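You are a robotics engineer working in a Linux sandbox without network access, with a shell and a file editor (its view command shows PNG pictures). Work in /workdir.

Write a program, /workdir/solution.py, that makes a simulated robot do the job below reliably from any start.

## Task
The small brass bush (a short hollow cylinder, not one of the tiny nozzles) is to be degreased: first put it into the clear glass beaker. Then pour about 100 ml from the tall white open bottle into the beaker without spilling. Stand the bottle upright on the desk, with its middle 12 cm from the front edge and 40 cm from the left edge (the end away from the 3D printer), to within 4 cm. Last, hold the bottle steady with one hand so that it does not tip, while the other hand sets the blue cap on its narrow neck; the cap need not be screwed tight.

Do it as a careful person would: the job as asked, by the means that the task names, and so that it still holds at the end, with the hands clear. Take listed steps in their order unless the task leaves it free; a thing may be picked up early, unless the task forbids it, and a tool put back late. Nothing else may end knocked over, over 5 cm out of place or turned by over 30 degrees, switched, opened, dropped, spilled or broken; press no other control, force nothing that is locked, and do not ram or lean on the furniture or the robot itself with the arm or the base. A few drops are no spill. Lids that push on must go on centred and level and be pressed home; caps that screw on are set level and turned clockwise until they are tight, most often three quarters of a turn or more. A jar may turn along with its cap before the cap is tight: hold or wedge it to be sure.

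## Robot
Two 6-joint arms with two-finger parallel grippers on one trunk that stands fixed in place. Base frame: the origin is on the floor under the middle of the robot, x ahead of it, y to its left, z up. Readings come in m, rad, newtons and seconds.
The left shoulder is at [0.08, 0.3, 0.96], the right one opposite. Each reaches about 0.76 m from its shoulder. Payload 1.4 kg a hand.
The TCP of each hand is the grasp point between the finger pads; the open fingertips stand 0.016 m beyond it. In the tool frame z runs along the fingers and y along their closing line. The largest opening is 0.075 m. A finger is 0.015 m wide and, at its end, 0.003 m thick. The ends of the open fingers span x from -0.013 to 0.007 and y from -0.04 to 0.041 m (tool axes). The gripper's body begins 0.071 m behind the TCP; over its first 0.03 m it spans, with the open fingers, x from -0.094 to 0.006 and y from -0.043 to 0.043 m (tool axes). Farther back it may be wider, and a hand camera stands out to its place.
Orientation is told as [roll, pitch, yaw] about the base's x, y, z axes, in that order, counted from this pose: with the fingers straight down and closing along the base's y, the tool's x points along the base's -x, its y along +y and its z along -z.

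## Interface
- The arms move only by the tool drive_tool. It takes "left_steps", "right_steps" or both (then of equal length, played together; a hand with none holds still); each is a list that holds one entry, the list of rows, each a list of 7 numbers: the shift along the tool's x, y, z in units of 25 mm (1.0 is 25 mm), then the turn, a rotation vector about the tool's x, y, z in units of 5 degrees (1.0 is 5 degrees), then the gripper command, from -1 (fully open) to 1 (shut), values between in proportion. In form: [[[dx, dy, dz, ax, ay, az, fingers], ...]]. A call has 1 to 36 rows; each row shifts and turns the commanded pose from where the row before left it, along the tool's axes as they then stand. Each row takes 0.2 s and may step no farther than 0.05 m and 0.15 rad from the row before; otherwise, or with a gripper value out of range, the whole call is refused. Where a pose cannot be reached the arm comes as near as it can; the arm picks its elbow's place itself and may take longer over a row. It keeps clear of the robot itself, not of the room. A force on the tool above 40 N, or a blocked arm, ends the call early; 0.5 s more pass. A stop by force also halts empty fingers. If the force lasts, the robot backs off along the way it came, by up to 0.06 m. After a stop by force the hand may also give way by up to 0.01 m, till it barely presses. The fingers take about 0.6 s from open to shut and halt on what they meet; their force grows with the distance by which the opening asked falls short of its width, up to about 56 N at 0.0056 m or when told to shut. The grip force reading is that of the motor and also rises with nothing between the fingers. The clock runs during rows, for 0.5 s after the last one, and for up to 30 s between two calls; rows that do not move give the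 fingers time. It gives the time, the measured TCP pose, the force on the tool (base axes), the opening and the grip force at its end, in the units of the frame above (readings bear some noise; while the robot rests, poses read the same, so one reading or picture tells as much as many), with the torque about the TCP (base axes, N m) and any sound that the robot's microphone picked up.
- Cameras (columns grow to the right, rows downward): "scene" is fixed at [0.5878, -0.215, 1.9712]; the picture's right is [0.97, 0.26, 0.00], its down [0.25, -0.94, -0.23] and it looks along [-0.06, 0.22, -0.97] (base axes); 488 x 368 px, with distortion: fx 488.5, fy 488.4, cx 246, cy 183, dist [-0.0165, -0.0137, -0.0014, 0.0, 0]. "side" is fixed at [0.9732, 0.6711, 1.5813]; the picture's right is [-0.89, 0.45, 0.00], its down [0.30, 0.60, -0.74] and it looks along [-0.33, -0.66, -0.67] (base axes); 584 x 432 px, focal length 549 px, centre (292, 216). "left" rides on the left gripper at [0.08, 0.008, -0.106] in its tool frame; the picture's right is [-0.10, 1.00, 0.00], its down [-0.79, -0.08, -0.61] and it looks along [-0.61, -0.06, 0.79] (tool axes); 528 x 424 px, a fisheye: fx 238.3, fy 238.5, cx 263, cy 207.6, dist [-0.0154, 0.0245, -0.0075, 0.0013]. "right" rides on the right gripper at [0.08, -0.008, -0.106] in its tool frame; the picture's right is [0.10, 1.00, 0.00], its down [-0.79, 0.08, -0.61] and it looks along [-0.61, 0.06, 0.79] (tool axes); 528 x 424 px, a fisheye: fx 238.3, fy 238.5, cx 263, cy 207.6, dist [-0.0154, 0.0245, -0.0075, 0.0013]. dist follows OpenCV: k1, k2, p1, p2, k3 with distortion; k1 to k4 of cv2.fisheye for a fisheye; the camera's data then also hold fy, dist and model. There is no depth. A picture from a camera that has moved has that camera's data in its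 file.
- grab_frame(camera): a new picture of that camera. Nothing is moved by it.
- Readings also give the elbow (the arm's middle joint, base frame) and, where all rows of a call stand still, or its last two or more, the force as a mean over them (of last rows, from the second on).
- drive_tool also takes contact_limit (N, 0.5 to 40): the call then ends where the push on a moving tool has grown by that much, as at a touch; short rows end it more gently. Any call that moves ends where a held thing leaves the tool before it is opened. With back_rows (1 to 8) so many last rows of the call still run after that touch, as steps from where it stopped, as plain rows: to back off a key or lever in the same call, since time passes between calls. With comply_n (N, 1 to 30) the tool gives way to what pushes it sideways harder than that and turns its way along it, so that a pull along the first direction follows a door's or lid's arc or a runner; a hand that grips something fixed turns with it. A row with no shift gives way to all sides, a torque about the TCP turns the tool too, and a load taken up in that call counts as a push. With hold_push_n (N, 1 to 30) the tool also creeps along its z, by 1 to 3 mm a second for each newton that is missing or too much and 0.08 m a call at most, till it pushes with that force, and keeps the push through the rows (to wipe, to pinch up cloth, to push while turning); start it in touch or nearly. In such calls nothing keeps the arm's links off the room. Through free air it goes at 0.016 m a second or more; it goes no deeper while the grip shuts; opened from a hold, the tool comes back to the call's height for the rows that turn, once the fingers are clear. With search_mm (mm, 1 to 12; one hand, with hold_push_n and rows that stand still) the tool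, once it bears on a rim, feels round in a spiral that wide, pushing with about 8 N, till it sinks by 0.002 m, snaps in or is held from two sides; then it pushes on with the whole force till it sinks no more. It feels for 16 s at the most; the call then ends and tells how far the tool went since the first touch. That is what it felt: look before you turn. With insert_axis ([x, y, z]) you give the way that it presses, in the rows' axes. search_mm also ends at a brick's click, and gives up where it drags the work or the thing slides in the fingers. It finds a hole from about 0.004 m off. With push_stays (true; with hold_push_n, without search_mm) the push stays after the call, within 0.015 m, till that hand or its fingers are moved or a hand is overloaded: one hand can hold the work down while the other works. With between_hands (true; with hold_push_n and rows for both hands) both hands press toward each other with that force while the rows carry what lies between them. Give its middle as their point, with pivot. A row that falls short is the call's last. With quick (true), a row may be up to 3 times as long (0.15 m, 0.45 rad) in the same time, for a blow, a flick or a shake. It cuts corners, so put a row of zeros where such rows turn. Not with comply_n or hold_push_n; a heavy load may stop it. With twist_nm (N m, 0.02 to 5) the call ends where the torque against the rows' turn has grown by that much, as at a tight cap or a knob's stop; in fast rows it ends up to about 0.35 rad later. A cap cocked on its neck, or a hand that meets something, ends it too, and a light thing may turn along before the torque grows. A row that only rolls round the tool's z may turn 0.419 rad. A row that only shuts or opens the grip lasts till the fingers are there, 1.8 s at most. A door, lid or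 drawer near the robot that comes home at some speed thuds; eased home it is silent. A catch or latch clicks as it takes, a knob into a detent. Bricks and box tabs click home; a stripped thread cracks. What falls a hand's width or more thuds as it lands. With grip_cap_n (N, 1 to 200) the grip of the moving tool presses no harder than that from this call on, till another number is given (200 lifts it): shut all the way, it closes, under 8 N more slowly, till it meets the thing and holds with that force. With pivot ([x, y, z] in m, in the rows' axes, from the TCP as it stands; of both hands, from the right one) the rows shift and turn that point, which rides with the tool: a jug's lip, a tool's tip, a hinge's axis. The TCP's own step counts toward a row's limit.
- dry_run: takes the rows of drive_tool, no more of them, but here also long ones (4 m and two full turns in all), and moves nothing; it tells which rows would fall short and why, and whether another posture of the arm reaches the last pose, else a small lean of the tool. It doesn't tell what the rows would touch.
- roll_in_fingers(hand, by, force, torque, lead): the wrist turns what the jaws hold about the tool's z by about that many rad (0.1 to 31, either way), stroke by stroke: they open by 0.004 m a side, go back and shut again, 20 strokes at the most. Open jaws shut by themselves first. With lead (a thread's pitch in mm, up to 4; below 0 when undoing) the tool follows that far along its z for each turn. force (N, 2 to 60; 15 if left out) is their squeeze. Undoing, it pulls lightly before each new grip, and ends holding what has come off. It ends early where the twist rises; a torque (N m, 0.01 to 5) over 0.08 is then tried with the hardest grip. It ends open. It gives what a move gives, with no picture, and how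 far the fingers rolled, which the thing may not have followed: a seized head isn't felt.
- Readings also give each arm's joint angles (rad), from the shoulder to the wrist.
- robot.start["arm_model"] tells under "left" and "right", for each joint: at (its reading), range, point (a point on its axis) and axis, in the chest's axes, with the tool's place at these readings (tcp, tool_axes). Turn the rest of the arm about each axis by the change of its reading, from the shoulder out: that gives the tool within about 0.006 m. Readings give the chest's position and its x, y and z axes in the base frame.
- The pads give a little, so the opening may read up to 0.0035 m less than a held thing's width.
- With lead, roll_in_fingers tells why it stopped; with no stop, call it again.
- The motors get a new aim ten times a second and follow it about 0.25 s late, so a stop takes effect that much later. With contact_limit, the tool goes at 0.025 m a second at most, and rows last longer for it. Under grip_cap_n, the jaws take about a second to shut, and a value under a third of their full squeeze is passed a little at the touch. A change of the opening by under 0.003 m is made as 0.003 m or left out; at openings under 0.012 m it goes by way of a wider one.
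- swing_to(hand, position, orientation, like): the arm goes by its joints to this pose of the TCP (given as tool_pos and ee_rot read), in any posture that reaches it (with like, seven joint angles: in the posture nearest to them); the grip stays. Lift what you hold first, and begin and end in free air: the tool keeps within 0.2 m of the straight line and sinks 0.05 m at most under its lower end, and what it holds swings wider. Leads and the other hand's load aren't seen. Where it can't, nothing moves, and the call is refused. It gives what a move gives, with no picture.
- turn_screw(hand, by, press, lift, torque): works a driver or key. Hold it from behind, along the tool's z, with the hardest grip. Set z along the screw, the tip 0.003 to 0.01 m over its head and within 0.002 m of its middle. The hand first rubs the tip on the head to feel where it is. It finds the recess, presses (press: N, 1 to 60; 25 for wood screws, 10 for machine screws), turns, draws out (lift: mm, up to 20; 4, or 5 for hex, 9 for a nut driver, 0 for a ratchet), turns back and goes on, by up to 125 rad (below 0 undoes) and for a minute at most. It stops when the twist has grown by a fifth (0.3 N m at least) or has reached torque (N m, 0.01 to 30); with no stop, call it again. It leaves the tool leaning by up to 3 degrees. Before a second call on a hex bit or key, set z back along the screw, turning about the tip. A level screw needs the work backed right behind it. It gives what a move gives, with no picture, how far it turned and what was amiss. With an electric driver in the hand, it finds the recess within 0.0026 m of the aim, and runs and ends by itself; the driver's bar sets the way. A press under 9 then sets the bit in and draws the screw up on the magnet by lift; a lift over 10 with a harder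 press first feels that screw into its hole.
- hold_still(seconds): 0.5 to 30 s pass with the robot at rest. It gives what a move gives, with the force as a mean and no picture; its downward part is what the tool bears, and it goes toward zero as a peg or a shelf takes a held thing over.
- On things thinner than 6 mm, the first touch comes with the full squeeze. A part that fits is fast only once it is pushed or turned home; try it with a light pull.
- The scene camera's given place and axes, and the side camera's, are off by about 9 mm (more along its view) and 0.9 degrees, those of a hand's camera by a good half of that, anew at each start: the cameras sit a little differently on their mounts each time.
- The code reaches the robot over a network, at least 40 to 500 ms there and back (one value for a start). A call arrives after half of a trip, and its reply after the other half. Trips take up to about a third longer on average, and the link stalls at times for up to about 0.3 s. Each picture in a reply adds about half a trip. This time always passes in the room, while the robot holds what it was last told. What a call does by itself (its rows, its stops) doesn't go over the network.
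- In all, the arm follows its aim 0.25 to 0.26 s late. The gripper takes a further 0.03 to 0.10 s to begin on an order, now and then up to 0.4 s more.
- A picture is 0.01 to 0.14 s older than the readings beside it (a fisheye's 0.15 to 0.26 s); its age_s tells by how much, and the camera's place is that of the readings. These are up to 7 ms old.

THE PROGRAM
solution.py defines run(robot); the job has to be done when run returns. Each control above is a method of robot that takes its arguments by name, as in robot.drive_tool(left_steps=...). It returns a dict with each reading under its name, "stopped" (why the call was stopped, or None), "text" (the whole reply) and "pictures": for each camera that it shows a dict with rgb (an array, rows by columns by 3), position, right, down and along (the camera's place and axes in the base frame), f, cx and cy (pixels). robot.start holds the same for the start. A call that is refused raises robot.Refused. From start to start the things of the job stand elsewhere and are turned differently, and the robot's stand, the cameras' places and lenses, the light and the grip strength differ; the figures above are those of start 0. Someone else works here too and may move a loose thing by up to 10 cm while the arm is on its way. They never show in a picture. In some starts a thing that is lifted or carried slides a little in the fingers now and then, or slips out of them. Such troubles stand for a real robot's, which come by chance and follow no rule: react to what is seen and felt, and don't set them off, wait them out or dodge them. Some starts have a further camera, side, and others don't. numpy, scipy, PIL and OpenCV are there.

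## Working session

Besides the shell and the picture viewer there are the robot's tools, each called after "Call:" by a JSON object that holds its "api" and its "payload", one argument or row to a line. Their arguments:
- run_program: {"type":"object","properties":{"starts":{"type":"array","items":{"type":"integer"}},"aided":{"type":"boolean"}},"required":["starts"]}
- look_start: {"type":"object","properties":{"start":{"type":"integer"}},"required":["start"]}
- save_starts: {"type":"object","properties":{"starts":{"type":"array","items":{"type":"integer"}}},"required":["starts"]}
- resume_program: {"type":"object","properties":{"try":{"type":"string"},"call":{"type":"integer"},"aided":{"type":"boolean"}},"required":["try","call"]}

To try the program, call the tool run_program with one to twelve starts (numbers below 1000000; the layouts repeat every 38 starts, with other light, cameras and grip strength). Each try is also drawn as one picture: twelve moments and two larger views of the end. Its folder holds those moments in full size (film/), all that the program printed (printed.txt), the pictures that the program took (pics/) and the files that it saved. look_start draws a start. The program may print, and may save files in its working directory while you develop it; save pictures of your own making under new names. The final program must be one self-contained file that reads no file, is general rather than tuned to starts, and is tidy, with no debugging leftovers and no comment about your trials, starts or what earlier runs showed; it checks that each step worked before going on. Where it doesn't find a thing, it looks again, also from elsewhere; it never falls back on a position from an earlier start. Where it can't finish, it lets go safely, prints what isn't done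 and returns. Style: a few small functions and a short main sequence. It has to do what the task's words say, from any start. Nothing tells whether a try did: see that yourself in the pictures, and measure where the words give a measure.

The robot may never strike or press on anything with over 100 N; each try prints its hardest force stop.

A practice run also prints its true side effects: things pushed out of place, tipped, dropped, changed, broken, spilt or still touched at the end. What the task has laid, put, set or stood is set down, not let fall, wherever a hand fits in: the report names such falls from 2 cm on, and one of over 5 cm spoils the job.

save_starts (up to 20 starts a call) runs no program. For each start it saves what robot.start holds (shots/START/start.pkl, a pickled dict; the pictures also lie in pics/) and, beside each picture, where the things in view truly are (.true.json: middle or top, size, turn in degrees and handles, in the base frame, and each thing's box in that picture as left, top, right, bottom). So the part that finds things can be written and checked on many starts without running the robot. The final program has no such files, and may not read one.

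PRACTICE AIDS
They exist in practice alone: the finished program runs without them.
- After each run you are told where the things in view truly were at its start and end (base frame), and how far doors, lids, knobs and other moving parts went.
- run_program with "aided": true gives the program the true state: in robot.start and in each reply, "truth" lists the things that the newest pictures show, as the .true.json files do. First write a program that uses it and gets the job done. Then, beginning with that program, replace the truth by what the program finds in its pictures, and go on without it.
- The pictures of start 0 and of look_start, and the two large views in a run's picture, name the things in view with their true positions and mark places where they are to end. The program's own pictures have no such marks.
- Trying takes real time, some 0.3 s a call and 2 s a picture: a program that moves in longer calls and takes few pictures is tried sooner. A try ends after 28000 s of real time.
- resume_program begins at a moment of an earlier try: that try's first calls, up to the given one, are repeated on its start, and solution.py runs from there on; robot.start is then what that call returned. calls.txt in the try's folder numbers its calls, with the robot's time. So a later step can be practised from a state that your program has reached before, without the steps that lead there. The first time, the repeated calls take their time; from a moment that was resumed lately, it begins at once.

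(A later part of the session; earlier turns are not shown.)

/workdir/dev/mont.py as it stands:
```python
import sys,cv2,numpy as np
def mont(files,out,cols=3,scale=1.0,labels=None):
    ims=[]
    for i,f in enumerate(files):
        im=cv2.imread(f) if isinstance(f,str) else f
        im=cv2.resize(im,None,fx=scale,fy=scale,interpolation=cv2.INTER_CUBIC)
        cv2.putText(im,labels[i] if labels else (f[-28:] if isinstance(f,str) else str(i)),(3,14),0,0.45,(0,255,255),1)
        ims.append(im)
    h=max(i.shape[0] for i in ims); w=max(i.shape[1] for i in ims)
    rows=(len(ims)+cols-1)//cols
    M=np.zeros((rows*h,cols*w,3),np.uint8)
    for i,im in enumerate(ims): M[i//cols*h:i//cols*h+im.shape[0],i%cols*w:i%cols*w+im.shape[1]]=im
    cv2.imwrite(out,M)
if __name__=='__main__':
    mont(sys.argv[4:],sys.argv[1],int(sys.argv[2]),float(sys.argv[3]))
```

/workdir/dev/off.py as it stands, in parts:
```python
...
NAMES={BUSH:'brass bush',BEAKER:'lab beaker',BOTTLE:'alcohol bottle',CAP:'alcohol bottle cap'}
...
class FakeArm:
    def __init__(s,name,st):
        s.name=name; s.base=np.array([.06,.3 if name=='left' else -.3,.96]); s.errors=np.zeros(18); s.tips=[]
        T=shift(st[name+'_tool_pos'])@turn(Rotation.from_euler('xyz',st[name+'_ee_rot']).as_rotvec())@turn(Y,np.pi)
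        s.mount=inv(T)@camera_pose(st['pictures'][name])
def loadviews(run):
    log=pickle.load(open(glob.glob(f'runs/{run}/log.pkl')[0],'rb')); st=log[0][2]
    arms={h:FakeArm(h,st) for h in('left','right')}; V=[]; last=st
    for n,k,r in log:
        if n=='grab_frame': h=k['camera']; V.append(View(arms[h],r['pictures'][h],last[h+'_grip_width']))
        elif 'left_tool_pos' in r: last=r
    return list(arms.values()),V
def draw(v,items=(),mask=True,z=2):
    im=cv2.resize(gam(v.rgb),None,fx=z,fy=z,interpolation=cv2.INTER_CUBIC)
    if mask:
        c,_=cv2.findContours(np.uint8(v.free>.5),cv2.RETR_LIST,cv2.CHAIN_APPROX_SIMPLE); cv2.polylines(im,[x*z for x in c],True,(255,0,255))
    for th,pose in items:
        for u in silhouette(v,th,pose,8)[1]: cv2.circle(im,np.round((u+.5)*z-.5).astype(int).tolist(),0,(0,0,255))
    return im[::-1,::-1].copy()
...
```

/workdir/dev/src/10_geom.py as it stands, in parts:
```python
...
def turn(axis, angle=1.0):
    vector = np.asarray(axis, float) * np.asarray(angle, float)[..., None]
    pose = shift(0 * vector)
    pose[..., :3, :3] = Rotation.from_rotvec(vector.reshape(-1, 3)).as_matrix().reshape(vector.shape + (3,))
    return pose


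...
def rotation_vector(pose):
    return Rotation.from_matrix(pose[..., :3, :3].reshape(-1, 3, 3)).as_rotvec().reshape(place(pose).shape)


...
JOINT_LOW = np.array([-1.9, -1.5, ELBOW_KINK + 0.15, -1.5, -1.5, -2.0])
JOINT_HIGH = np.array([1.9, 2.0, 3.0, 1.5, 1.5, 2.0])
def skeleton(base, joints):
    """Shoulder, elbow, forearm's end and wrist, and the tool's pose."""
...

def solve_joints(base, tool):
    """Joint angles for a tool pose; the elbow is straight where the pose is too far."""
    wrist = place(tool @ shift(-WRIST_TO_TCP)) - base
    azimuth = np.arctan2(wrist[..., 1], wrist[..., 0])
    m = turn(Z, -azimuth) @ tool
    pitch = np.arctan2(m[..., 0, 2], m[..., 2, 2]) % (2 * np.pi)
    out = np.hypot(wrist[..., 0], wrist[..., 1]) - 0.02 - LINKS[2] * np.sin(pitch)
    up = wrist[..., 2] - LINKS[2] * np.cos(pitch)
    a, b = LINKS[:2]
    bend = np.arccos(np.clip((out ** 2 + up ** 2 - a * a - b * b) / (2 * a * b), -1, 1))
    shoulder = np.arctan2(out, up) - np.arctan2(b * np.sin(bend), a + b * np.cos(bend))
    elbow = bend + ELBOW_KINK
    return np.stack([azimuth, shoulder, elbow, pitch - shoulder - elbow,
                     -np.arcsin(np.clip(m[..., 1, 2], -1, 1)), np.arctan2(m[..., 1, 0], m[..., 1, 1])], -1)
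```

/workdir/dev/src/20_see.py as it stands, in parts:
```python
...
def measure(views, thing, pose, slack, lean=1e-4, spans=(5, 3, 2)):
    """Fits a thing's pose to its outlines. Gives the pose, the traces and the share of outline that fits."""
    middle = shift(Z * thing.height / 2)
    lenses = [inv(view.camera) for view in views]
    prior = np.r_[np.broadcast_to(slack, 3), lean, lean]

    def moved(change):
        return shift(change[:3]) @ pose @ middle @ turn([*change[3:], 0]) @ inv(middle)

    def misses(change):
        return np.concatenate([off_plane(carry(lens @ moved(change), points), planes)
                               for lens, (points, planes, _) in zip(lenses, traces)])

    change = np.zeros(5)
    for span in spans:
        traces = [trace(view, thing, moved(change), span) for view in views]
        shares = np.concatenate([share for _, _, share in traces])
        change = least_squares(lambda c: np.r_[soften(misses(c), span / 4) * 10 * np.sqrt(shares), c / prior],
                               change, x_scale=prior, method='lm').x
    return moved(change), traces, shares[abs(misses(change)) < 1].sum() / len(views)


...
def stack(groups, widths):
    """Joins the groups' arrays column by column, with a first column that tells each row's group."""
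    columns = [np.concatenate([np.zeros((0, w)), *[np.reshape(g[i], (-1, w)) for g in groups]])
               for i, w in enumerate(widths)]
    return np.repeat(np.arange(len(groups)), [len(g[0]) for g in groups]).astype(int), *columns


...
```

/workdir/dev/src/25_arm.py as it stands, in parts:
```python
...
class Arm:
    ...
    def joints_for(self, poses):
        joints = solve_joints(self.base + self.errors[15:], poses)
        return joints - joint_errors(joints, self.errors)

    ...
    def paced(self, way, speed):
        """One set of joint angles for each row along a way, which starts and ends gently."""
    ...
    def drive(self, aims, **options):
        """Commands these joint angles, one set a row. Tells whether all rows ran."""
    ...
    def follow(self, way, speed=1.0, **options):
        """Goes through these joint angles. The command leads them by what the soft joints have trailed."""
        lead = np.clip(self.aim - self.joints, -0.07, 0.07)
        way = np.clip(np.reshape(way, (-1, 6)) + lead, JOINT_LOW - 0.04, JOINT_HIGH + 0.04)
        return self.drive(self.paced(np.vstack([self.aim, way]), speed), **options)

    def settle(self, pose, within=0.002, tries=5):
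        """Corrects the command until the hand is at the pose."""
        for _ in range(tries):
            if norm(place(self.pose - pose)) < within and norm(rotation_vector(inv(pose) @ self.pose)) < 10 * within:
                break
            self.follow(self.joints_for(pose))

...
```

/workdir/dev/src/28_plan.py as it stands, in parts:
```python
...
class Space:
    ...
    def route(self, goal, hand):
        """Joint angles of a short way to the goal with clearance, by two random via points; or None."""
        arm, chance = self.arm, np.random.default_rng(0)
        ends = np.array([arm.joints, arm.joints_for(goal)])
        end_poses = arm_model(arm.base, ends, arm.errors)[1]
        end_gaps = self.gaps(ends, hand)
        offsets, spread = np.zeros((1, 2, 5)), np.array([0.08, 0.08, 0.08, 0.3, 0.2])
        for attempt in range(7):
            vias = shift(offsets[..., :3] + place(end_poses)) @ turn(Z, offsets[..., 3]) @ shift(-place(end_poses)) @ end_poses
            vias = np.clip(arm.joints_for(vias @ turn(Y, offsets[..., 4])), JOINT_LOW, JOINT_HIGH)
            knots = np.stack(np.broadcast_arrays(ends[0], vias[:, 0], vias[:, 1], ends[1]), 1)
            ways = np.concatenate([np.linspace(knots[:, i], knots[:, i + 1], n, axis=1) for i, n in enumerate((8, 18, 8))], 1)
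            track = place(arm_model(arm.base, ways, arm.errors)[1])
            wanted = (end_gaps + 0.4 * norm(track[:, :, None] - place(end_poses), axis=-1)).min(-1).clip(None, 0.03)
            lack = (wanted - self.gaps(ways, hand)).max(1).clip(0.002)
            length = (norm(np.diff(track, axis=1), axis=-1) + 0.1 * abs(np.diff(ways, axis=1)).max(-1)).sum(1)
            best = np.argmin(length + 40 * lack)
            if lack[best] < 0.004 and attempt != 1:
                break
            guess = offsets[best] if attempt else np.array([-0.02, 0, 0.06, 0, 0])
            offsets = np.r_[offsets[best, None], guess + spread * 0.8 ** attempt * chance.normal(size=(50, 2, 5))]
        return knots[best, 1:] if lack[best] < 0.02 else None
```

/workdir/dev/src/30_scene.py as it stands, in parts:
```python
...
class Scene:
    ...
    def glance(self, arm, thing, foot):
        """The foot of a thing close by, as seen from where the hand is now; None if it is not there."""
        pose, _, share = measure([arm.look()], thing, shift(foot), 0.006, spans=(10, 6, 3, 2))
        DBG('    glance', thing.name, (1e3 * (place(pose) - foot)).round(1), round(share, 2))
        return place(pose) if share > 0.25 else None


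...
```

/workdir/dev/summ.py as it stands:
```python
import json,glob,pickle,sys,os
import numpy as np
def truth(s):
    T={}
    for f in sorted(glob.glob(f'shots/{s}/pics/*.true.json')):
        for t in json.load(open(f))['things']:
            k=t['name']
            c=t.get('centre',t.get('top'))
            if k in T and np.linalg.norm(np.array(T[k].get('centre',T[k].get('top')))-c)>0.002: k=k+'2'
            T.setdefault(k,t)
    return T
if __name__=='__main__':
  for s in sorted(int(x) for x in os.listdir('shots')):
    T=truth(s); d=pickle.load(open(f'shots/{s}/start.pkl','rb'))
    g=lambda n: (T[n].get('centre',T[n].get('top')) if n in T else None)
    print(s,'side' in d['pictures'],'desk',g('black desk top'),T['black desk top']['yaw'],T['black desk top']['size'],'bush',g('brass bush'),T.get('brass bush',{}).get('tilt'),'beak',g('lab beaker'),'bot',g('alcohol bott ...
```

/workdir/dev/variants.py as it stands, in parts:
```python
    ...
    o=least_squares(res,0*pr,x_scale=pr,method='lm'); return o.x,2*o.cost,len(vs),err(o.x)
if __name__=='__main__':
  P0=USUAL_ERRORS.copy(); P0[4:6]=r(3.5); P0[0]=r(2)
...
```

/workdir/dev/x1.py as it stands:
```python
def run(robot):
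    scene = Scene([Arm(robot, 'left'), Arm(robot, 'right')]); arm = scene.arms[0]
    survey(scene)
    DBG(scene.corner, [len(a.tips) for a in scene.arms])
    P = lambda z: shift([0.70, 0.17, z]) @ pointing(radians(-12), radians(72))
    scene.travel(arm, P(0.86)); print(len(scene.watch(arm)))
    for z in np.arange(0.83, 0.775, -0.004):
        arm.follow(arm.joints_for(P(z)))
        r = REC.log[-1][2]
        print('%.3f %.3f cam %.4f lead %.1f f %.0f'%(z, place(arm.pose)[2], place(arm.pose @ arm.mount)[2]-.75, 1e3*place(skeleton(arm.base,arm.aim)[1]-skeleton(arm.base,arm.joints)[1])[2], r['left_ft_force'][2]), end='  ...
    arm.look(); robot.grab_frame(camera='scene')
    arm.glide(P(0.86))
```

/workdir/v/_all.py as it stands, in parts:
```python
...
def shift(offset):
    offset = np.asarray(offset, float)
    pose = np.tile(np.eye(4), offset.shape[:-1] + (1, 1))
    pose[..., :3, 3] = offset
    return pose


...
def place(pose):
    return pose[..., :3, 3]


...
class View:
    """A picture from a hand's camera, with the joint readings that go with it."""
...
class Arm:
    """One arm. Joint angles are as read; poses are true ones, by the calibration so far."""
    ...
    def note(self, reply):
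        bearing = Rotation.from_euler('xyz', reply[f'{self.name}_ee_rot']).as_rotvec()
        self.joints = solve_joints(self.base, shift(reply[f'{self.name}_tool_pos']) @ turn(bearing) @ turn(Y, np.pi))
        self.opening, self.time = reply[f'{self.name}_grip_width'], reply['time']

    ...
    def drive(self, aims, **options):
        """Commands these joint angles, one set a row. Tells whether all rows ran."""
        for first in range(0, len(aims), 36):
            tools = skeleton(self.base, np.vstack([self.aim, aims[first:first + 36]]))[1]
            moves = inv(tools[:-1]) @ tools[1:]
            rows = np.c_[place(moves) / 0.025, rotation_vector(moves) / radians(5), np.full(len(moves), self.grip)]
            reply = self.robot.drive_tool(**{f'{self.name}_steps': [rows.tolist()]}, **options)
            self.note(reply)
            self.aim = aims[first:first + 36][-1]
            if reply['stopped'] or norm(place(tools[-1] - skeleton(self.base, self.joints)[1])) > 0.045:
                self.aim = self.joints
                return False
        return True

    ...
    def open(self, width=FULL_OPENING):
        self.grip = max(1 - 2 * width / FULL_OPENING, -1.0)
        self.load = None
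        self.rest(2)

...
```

```bash
cd /workdir
for s in 1 13 23; do echo == $s; grep -v '^  pic [0-9] \|^  pic 1[0-1] ' runs/012_start$s/dbg.txt | cut -c1-170; done
```

```text
== 1
bottle 0.65 cap 1.0 brass bush 0.96 beaker 0.85 [0.33 0.3 0.75] [3, 3]
  plan_bush 0.04 left 0.04 yaw,tilt,roll [-14 40 0] z 0.0201
    find bottle 0.0 0.0 [-0.136 -0.136 0]
    find cap 0.0 0.01 [0.141 0.045 0]
    find beaker 0.46 0.52 [0.115 0.037 0]
  plan_bush 0.04 left 0.04 yaw,tilt,roll [-14 40 0] z 0.0201
    glance brass bush [-2.6 0.4 3.4] 0.96
  at [-1 0.3 -4] [0 -1.2 0.5 -0.1 0.1 0.1]
  pic 12 (call 55) left
    glance brass bush [4.2 0.8 -3] 0.89
  at [-2 0.2 -1.8] [0.2 0.2 -0.6 -0.2 -0 0.1]
  grasped 0.0152
  plan_drop -0.32 [0 25] 0.008 depth 0.016
  [call 65 stopped: stopped in row 3 (left hand): the force on the tool passed its limit at 40 N (the readings are from after the stop); the commanded pose is now the mea
  pic 13 (call 70) left
    find bottle 0.23 0.37 [0.047 -0.115 0]
    find cap 0.03 0.15 [0.125 -0.065 0]
  pic 14 (call 72) left
    glance beaker [0.4 -2 -0.2] 0.66
  in beaker [0.3 -2 2.7] 0.0151
  pic 15 (call 82) left
  pic 16 (call 88) left
== 13
bottle 0.73 cap 1.0 brass bush 0.93 beaker 0.81 [0.242 0.346 0.75] [3, 3]
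  plan_bush 0.55 left 0.03 yaw,tilt,roll [-20 58 20] z 0.0199
    find bottle 0.0 0.0 [-0.136 -0.136 0]
    find cap 0.0 0.0 [-0.136 -0.058 0]
    find beaker 0.0 0.47 [0.04 0.05 0]
  plan_bush 0.55 left 0.03 yaw,tilt,roll [-20 58 20] z 0.0199
    glance brass bush [5.7 -3.9 -2.1] 0.86
  plan_bush 0.55 left 0.03 yaw,tilt,roll [-20 58 20] z 0.0199
  pic 12 (call 56) left
    find bottle 0.0 0.0 [-0.136 -0.136 0]
    find cap 0.0 0.0 [-0.136 -0.058 0]
    find beaker 0.0 0.47 [0.083 0.024 0]
  plan_bush 0.55 left 0.03 yaw,tilt,roll [-20 58 20] z 0.0199
  pic 13 (call 58) left
    glance brass bush [2.4 -0.5 -0.7] 0.82
  at [-2.4 0.8 -8.9] [0.1 -0.2 -2.5 -1.6 0.4 -0]
  pic 14 (call 67) left
    glance brass bush [1.3 -1.7 2.5] 1.0
  [call 69 stopped: stopped in row 5 (left hand): the arm was blocked (hand on something outside); the commanded pose is now the measured one]
  [call 72 stopped: stopped in row 2 (left hand): the arm was blocked (hand on something outside); the commanded pose is now the measured one]
  at [-3.7 2 -1.3] [0 0 0 0 0 0]
  grasped 0.0149
  plan_drop -0.36 [0 20] 0.004 depth 0.019
  pic 15 (call 79) left
  pic 16 (call 81) left
    glance beaker [0.5 -0.1 -1] 0.67
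  in beaker [-0.3 -0 -1.7] 0.0149
  pic 17 (call 91) left
  pic 18 (call 98) left
== 23
bottle 0.91 cap 0.74 brass bush 0.91 beaker 0.82 [0.448 0.292 0.75] [3, 3]
  plan_bush 0.05 left 0.04 yaw,tilt,roll [-19 45 0] z 0.0196
    find bottle 0.0 0.31 [0.115 0.105 0]
  plan_bush 0.05 left 0.04 yaw,tilt,roll [-19 45 0] z 0.0196
    glance brass bush [4.6 -1.8 -2.3] 0.81
  at [0.9 -0.1 0.3] [-0 1 -0.1 -0.2 0.3 -0]
  pic 12 (call 52) left
    glance brass bush [2.3 0.3 -1.6] 0.81
  at [0.9 -2.5 0.2] [0.2 0.3 0.4 1.4 -0.1 -0.1]
  grasped 0.0152
  plan_drop 0.04 [0 70] 0.008 depth -0.001
  pic 13 (call 66) left
    find bottle 0.0 0.42 [0.005 0.125 0]
    find cap 0.0 0.25 [0.106 -0.136 0]
    find beaker 0.65 0.68 [-0.08 0.055 0]
  pic 14 (call 68) left
    glance beaker [-0.8 2.2 -0.3] 0.54
  in beaker [-0.3 -0.8 0.9] 0.0152
  pic 15 (call 73) left
  pic 16 (call 78) left
```

```bash
cd /workdir; cat > dev/lg.py <<'E'
# python3 dev/lg.py RUN calls a b  |  pics i,j,k [zoom]
from off import *
def load(run):
    log=pickle.load(open(f'runs/{run}/log.pkl','rb')); R=type('R',(),{'start':log[0][2]}); arms={h:Arm(R,h) for h in('left','right')}
    return log,arms
def views(run,idx=None):
    log,arms=load(run); out=[]; last=log[0][2]; i=0
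    for n,k,r in log:
        if n=='grab_frame':
            h=k['camera']
            if h in arms and (idx is None or i in idx):
                import copy; a=copy.copy(arms[h]); st=r['state']; a.errors=st['errors'][h=='right']; a.note(last)
                v=View(a,r['pictures'][h],last[h+'_grip_width']); v.state=st; v.i=i; v.last=last
                o=copy.copy(arms['left' if h=='right' else 'right']); o.errors=st['errors'][h!='right']; o.note(last); v.other=o; out.append(v)
            i+=1
        elif 'left_tool_pos' in r: last=r
    return out
if __name__=='__main__':
    run=sys.argv[1]
    if sys.argv[2]=='calls':
        log,arms=load(run); E=None
        for i,(n,k,r) in enumerate(log):
            if 'state' in r: E=r['state']['errors']
            if int(sys.argv[3])<=i<=int(sys.argv[4]) and n=='drive_tool':
                h='left' if 'left_steps' in k else 'right'; a=arms[h]; a.note(r); a.errors=E[h=='right']; rows=np.array(k[h+'_steps'][0])
                print(i,h[0],'t%.1f'%r['time'],'n%d'%len(rows),'d',rows[:,:3].sum(0)*25,'p',place(a.pose)*1e3,'q',np.degrees(a.joints).round().astype(int),'f',np.array(r[h+'_ft_force']).round().astype(int),'w%.1f'%(a.opening*1e3),'STOP' if r['stopped'] else '')
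    else:
        idx=[int(x) for x in sys.argv[3].split(',')]; z=float(sys.argv[4]) if len(sys.argv)>4 else 1; ims=[]
        for v in views(run,idx):
            by={t.name:t for t in NAMES}; it=[(by[n],shift(p)) for n,p in v.state['spots'].items()]
            im=cv2.resize(draw(v,it,mask=False),None,fx=z/2,fy=z/2,interpolation=cv2.INTER_AREA); cv2.putText(im,str(v.i),(4,16),0,.6,(0,255,255),2); ims.append(im)
        c=min(len(ims),int(1600//ims[0].shape[1])); ims+=[0*ims[0]]*(-len(ims)%c)
        cv2.imwrite('v/a.png',np.vstack([np.hstack(ims[i:i+c]) for i in range(0,len(ims),c)]))
E
python3 dev/lg.py 012_start1 calls 56 70; python3 dev/lg.py 012_start13 calls 59 76;  python3 dev/lg.py 012_start1 pics 10,11,12,13,15,16
```

```text
56 l t98.3 n1 d [  4.6   1.0   8.1] p [648.2 150.2 788.9] q [-15  60  65  11   0   0] f [-7  1  0] w40.0 
57 l t99.4 n2 d [ 10.5   1.0  15.5] p [652.8 149.2 775.8] q [-15  62  64   9   0   0] f [-6  0  2] w40.0 
58 l t100.5 n1 d [  4.6   0.7   3.1] p [653.6 148.7 770.2] q [-15  63  64   9   0   1] f [ 5 -2  0] w40.0 
59 l t101.5 n1 d [  1.3   1.0  -1.5] p [652.7 149.2 769.0] q [-15  63  64   9   0   1] f [ 4 -2  1] w40.0 
60 l t102.4 n1 d [ -0.3   0.7  -1.7] p [649.1 150.9 767.3] q [-15  63  64  10   0   0] f [-6  1  1] w40.0 
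61 l t103.4 n1 d [ -4.4   0.0  -0.5] p [650.0 150.4 768.7] q [-15  63  64  10   0   0] f [-5  1  1] w40.0 
62 l t106.5 n5 d [  0.0   0.0  -0.0] p [651.1 150.5 769.1] q [-14  63  64  10   0   0] f [-1  1 -1] w15.2 
63 l t108.5 n6 d [-40.6  -0.1 -39.4] p [650.6 151.2 812.0] q [-14  59  60  18   1   0] f [ 0  1 -2] w15.2 
64 l t114.7 n15 d [-32.9 -38.3 -124.7] p [589.7 124.2 943.6] q [-21  59  25  64 -11 -16] f [-7  4 -4] w15.2 
65 l t115.9 n5 d [ 27.1 -50.3 -29.7] p [575.4 124.0 924.9] q [-21  60  27  66 -11 -16] f [12 -3  2] w15.2 STOP
66 l t118.5 n9 d [ 35.9 -100.8  26.6] p [544.3  33.4 891.2] q [-29  53  48  47   0   0] f [ 5 -2  2] w15.2 
67 l t119.6 n1 d [ 11.8  -4.2   4.5] p [532.6  35.0 875.6] q [-30  53  52  47   1   0] f [ 8 -5  1] w15.2 
68 l t120.6 n1 d [ -5.9   0.2  -4.2] p [534.3  33.2 882.8] q [-30  52  51  47   0   1] f [10 -5  0] w15.2 
69 l t121.5 n1 d [ -0.0  -0.0   0.0] p [534.2  33.1 882.6] q [-30  52  51  47   0   1] f [ 7 -2  0] w15.2 
59 l t101.0 n1 d [  9.9  -2.8   6.6] p [729.8  53.4 812.7] q [-22  81  28  12  -1  21] f [ 6 -2  0] w29.7 
60 l t103.1 n6 d [  9.3  -2.4   7.7] p [732.4  52.7 803.0] q [-21  84  24  13  -1  21] f [ 5 -2  0] w29.7 
61 l t104.8 n5 d [ 12.5  -2.8   7.3] p [731.2  55.8 785.5] q [-21  85  27  10  -1  21] f [-3  1  2] w29.7 
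62 l t105.8 n2 d [ 14.5  -6.2   2.6] p [728.2  57.4 773.7] q [-21  87  24  12  -1  21] f [-10   4   3] w29.7 
63 l t106.6 n1 d [  1.6  -1.5  -0.3] p [727.4  57.2 772.1] q [-21  88  23  13  -1  21] f [ 4 -2  0] w29.7 
64 l t107.4 n1 d [ -8.3   2.9  -1.9] p [727.5  57.1 774.8] q [-21  88  22  14  -1  21] f [-5  1  2] w29.7 
65 l t108.3 n1 d [-14.3   5.3  -1.9] p [731.2  55.3 779.6] q [-21  87  23  12  -1  21] f [ 6 -4 -3] w29.7 
66 l t109.1 n1 d [  0.0  -0.0   0.0] p [731.2  55.5 779.2] q [-21  87  23  12  -1  21] f [ 3 -1 -1] w29.7 
68 l t111.4 n7 d [ 73.9 -30.2  17.2] p [727.1  54.1 768.5] q [-22  86  28   8  -1  21] f [-11   4   9] w29.4 
69 l t113.5 n5 d [ 70.2 -25.9  12.6] p [731.2  54.9 770.6] q [-21  86  29   6  -1  21] f [-12   4   4] w29.7 STOP
70 l t115.5 n7 d [ 49.0 -20.0  10.5] p [730.2  54.2 768.7] q [-21  91  17  14  -1  21] f [-3  2  7] w29.4 
71 l t116.5 n2 d [ 47.5 -18.3  10.2] p [729.0  54.7 767.2] q [-21  89  23  11  -1  21] f [ 1  0 12] w29.4 
72 l t118.1 n2 d [ 45.6 -17.6  10.2] p [731.1  54.7 770.4] q [-21  85  30   5  -1  21] f [-12   4   2] w29.7 STOP
73 l t120.8 n5 d [ -0.0   0.0   0.0] p [731.0  55.5 772.2] q [-21  86  29   6  -1  21] f [0 0 0] w14.9 
74 l t125.1 n13 d [ -1.1  -0.5 -15.1] p [714.1  61.1 774.0] q [-21  88  19  21  -1  21] f [-5  1  3] w14.9 
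75 l t129.8 n9 d [ 13.2 -38.9 -129.0] p [604.5  78.8 847.9] q [-24  73  20  61   1  31] f [-1  1 -1] w14.9 
76 l t133.6 n16 d [149.7 -91.0 -113.7] p [402.8 123.8 909.9] q [-27  26  87  55   1   3] f [ 5 -2  0] w14.9 
```

View /workdir/v/a.png

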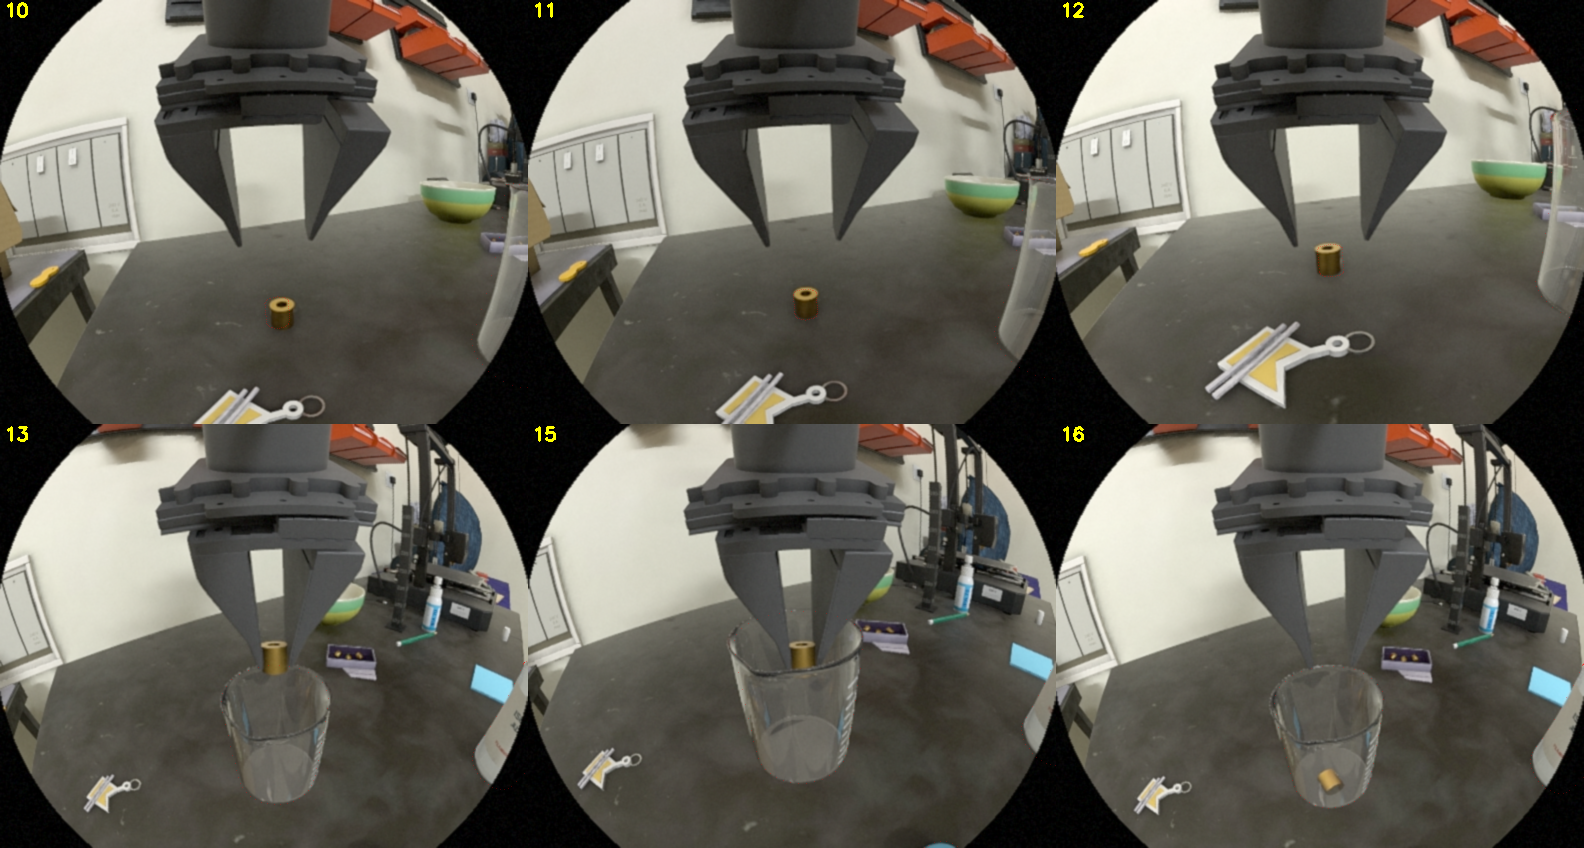

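```bash
cd /workdir; python3 - <<'E'
p='dev/src/10_geom.py'; s=open(p).read()
s=s.replace('''def solve_joints(base, tool):
    """Joint angles for a tool pose; the elbow is straight where the pose is too far."""''','''def solve_joints(base, tool, least_bend=0.0):
    """Joint angles for a tool pose, or for the nearest one where it is too far."""''')
s=s.replace("/ (2 * a * b), -1, 1))","/ (2 * a * b), -1, np.cos(least_bend)))")
open(p,'w').write(s)
p='dev/src/25_arm.py'; s=open(p).read()
a=s.index("        lead = np.clip(self.aim"); b=s.index("    def settle")
s=s[:a]+'''        commanded, reached = skeleton(self.base, np.array([self.aim, self.joints]))[1]
        lead = shift(place(commanded - reached).clip(-0.022, 0.022))
        twist = turn(rotation_vector(inv(reached) @ commanded).clip(-0.05, 0.05))
        aims = solve_joints(self.base, lead @ skeleton(self.base, np.reshape(way, (-1, 6)))[1] @ twist, least_bend=0.14)
        return self.drive(self.paced(np.vstack([self.aim, aims]), speed), **options)

'''+s[b:]
open(p,'w').write(s)
p='dev/src/28_plan.py'; s=open(p).read()
s=s.replace('''            vias = np.clip(arm.joints_for(vias @ turn(Y, offsets[..., 4])), JOINT_LOW, JOINT_HIGH)
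''','''            vias = solve_joints(arm.base, skeleton(arm.base, arm.joints_for(vias @ turn(Y, offsets[..., 4])))[1], least_bend=0.5)
            vias = vias.clip(JOINT_LOW, JOINT_HIGH)
''')
s=s.replace('''            knots = np.stack(''','''            if not attempt:
                vias = ends[None]
            knots = np.stack(''')
s=s.replace("            offsets = np.r_[offsets[best, None], guess","            offsets = np.r_[offsets[best, None], guess")
open(p,'w').write(s)
p='dev/src/20_see.py'; s=open(p).read()
s=s.replace("    prior = np.r_[np.broadcast_to(slack, 3), lean, lean]\n","    prior = np.r_[np.broadcast_to(slack, 3), lean, lean, 0.25]       # the last is the blur's share in the size, in pixels\n")
s=s.replace("turn([*change[3:], 0])","turn([*change[3:5], 0])").replace("                               for lens, (points, planes, _) in zip(lenses, traces)])\n\n    change = np.zeros(5)","                               for lens, (points, planes, _) in zip(lenses, traces)]) + change[5]\n\n    change = np.zeros(6)")
open(p,'w').write(s)
E
sed -i 's/shift(foot), 0.006, spans=(10, 6, 3, 2))/shift(foot), 0.003, spans=(10, 6, 3, 2))/' dev/src/30_scene.py
ls runs/005_start0 | head -50 | tr '\n' ' '; cat dev/cam.py | head -30; cat dev/e2.py | tail -32
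```

```text
calls.txt film film.png p001_right_pre.pkl p002_right_pre2.pkl p003_right_at.pkl p004_right_grip.pkl p005_right_lift.pkl p006_left_watch.pkl p007_left_50.pkl p008_right_50.pkl p009_side_50.pkl p010_left_54.pkl p011_right_54.pkl p012_side_54.pkl p013_left_58.pkl p014_right_58.pkl p015_side_58.pkl p016_left_62.pkl p017_right_62.pkl p018_side_62.pkl p019_left_66.pkl p020_right_66.pkl p021_side_66.pkl p022_left_70.pkl p023_right_70.pkl p024_side_70.pkl p025_left_74.pkl p026_right_74.pkl p027_side_74.pkl p028_left_78.pkl p029_right_78.pkl p030_side_78.pkl p031_left_82.pkl p032_right_82.pkl p033_side_82.pkl p034_left_86.pkl p035_right_86.pkl p036_side_86.pkl p037_left_90.pkl p038_right_90.pkl p039_side_90.pkl p040_left_94.pkl p041_right_94.pkl p042_side_94.pkl p043_left_end.pkl p044_scene_end.pkl p045_left_end.pkl p046_side_end.pkl pics import numpy as np, cv2, pickle, glob
from scipy.spatial.transform import Rotation as Rot
R0=np.diag([-1.,1,-1])
def camR(P): 
    return Rot.from_matrix(np.array([P['right'],P['down'],P['along']]).T).as_matrix()
def projc(P,c):
    d=P.get('dist'); f=np.array([P['f'],P.get('fy',P['f'])]); c0=np.array([P['cx'],P['cy']])
    if P.get('model')=='fisheye':
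        r=np.hypot(c[...,0],c[...,1])+1e-12; t=np.arctan2(r,c[...,2]); t2=t*t
        td=t*(1+t2*(d[0]+t2*(d[1]+t2*(d[2]+t2*d[3]))))
        return c[...,:2]*(td/r)[...,None]*f+c0
    x,y=c[...,0]/c[...,2],c[...,1]/c[...,2]
    if d is not None:
        r2=x*x+y*y; k=1+r2*(d[0]+r2*(d[1]+r2*d[4]))
        x,y=x*k+2*d[2]*x*y+d[3]*(r2+2*x*x),y*k+d[2]*(r2+2*y*y)+2*d[3]*x*y
    return np.stack([x,y],-1)*f+c0
def proj(P,X): return projc(P,(np.asarray(X)-P['position'])@camR(P))
def tool(r,h): return np.array(r[h+'_tool_pos']),Rot.from_euler('xyz',r[h+'_ee_rot']).as_matrix()@R0
def load(run,pat='*'):
    return [dict(pickle.load(open(f,'rb')),file=f) for f in sorted(glob.glob(f'/workdir/runs/{run}*/p{pat}.pkl'))]
def warp(P,X):
    uv=proj(P,X).astype(np.float32); return cv2.remap(P['rgb'],uv[...,0],uv[...,1],cv2.INTER_CUBIC)
def gam(im,g=0.5): return (255*(im/255.)**g).astype(np.uint8)[...,::-1].copy()
def pourpose(lip,al,be,th,t,h):
    B=rv([0,0,al])@rv([0,th,0])
    tcp=lip-B@np.array([0.013,0,0.155-h])
    return tcp,B@rv([0,0,be])@ori(0,t)
def lookat(A,eye,target):
    # tool pose with the camera at eye looking at target
    d=target-eye; yaw=np.arctan2(d[1],d[0]); tilt=np.arctan2(np.hypot(d[0],d[1]),-d[2])
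    return yaw,tilt
def run(robot):
    W=World(robot); L,R=W.L,W.R
    b=W.pos('alcohol bottle'); k=W.pos('lab beaker'); t=D(75); h=0.085
    yaw=R.az(b); O=ori(yaw,t); g=np.array([b[0],b[1],0.75+h]); f=np.array([np.cos(yaw),np.sin(yaw),0])
    R.goto(R.p+[0,0,0.12],ori(0,D(30)))
    R.goto(g-0.09*f+[0,0,0.08],O); R.line(g-0.09*f,O); R.settle(g-0.09*f,O); R.say('pre'); W.pic('right','pre')
    R.line(g-0.05*f,O,v=0.01); R.settle(g-0.05*f,O); W.pic('right','pre2')
    R.line(g,O,v=0.008); R.settle(g,O); R.say('at'); W.pic('right','at'); print(W.T['alcohol bottle'])
    R.grip(1,grip_cap_n=40); R.grip(1); R.say('grip'); W.pic('right','grip'); print(W.T['alcohol bottle'])
    R.line(g+[0,0,0.08],O,v=0.015); R.settle(g+[0,0,0.08],O); R.say('lift'); W.pic('right','lift'); print(W.T['alcohol bottle'])
    L.goto([0.40,0.3,0.95],ori(0,D(30)))
    L.goto([0.47,0.27,0.87],ori(D(-70),D(40))); L.say(); W.pic('left','watch')
    al=R.az(k)+D(50); be=D(-50)
    u=np.array([np.cos(al),np.sin(al),0]); lip=np.array([k[0],k[1],0.845+0.04])-0.012*u
    R.goto(*pourpose(lip+[0,0,0.1]-0.05*u,al,be,0,t,h),v=0.02)
    R.play([pourpose(lip+(1-th/50)*(np.array([0,0,0.1])-0.05*u),al,be,D(th),t,h) for th in range(2,51,2)])
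    R.settle(*pourpose(lip,al,be,D(50),t,h))
    for th in range(50,95,4):
        R.line(*pourpose(lip,al,be,D(th),t,h),w=0.02); R.say(th)
        W.pic('left',th); W.pic('right',th); W.pic('side',th); print(W.T['alcohol bottle'],W.T['lab beaker'])
    R.play([pourpose(lip+max(0,1-th/50)*(np.array([0,0,0.1])-0.05*u),al,be,D(th),t,h) for th in range(90,-1,-3)])
    W.pic('left','end');W.pic('scene','end')
    R.goto(g+[0,0,0.08],O,v=0.02); R.line(g-[0,0,0.005],O,v=0.008); R.say('down'); R.grip(-1); R.line(g-0.08*f,O)
    W.pic('left','end');W.pic('side','end')
```

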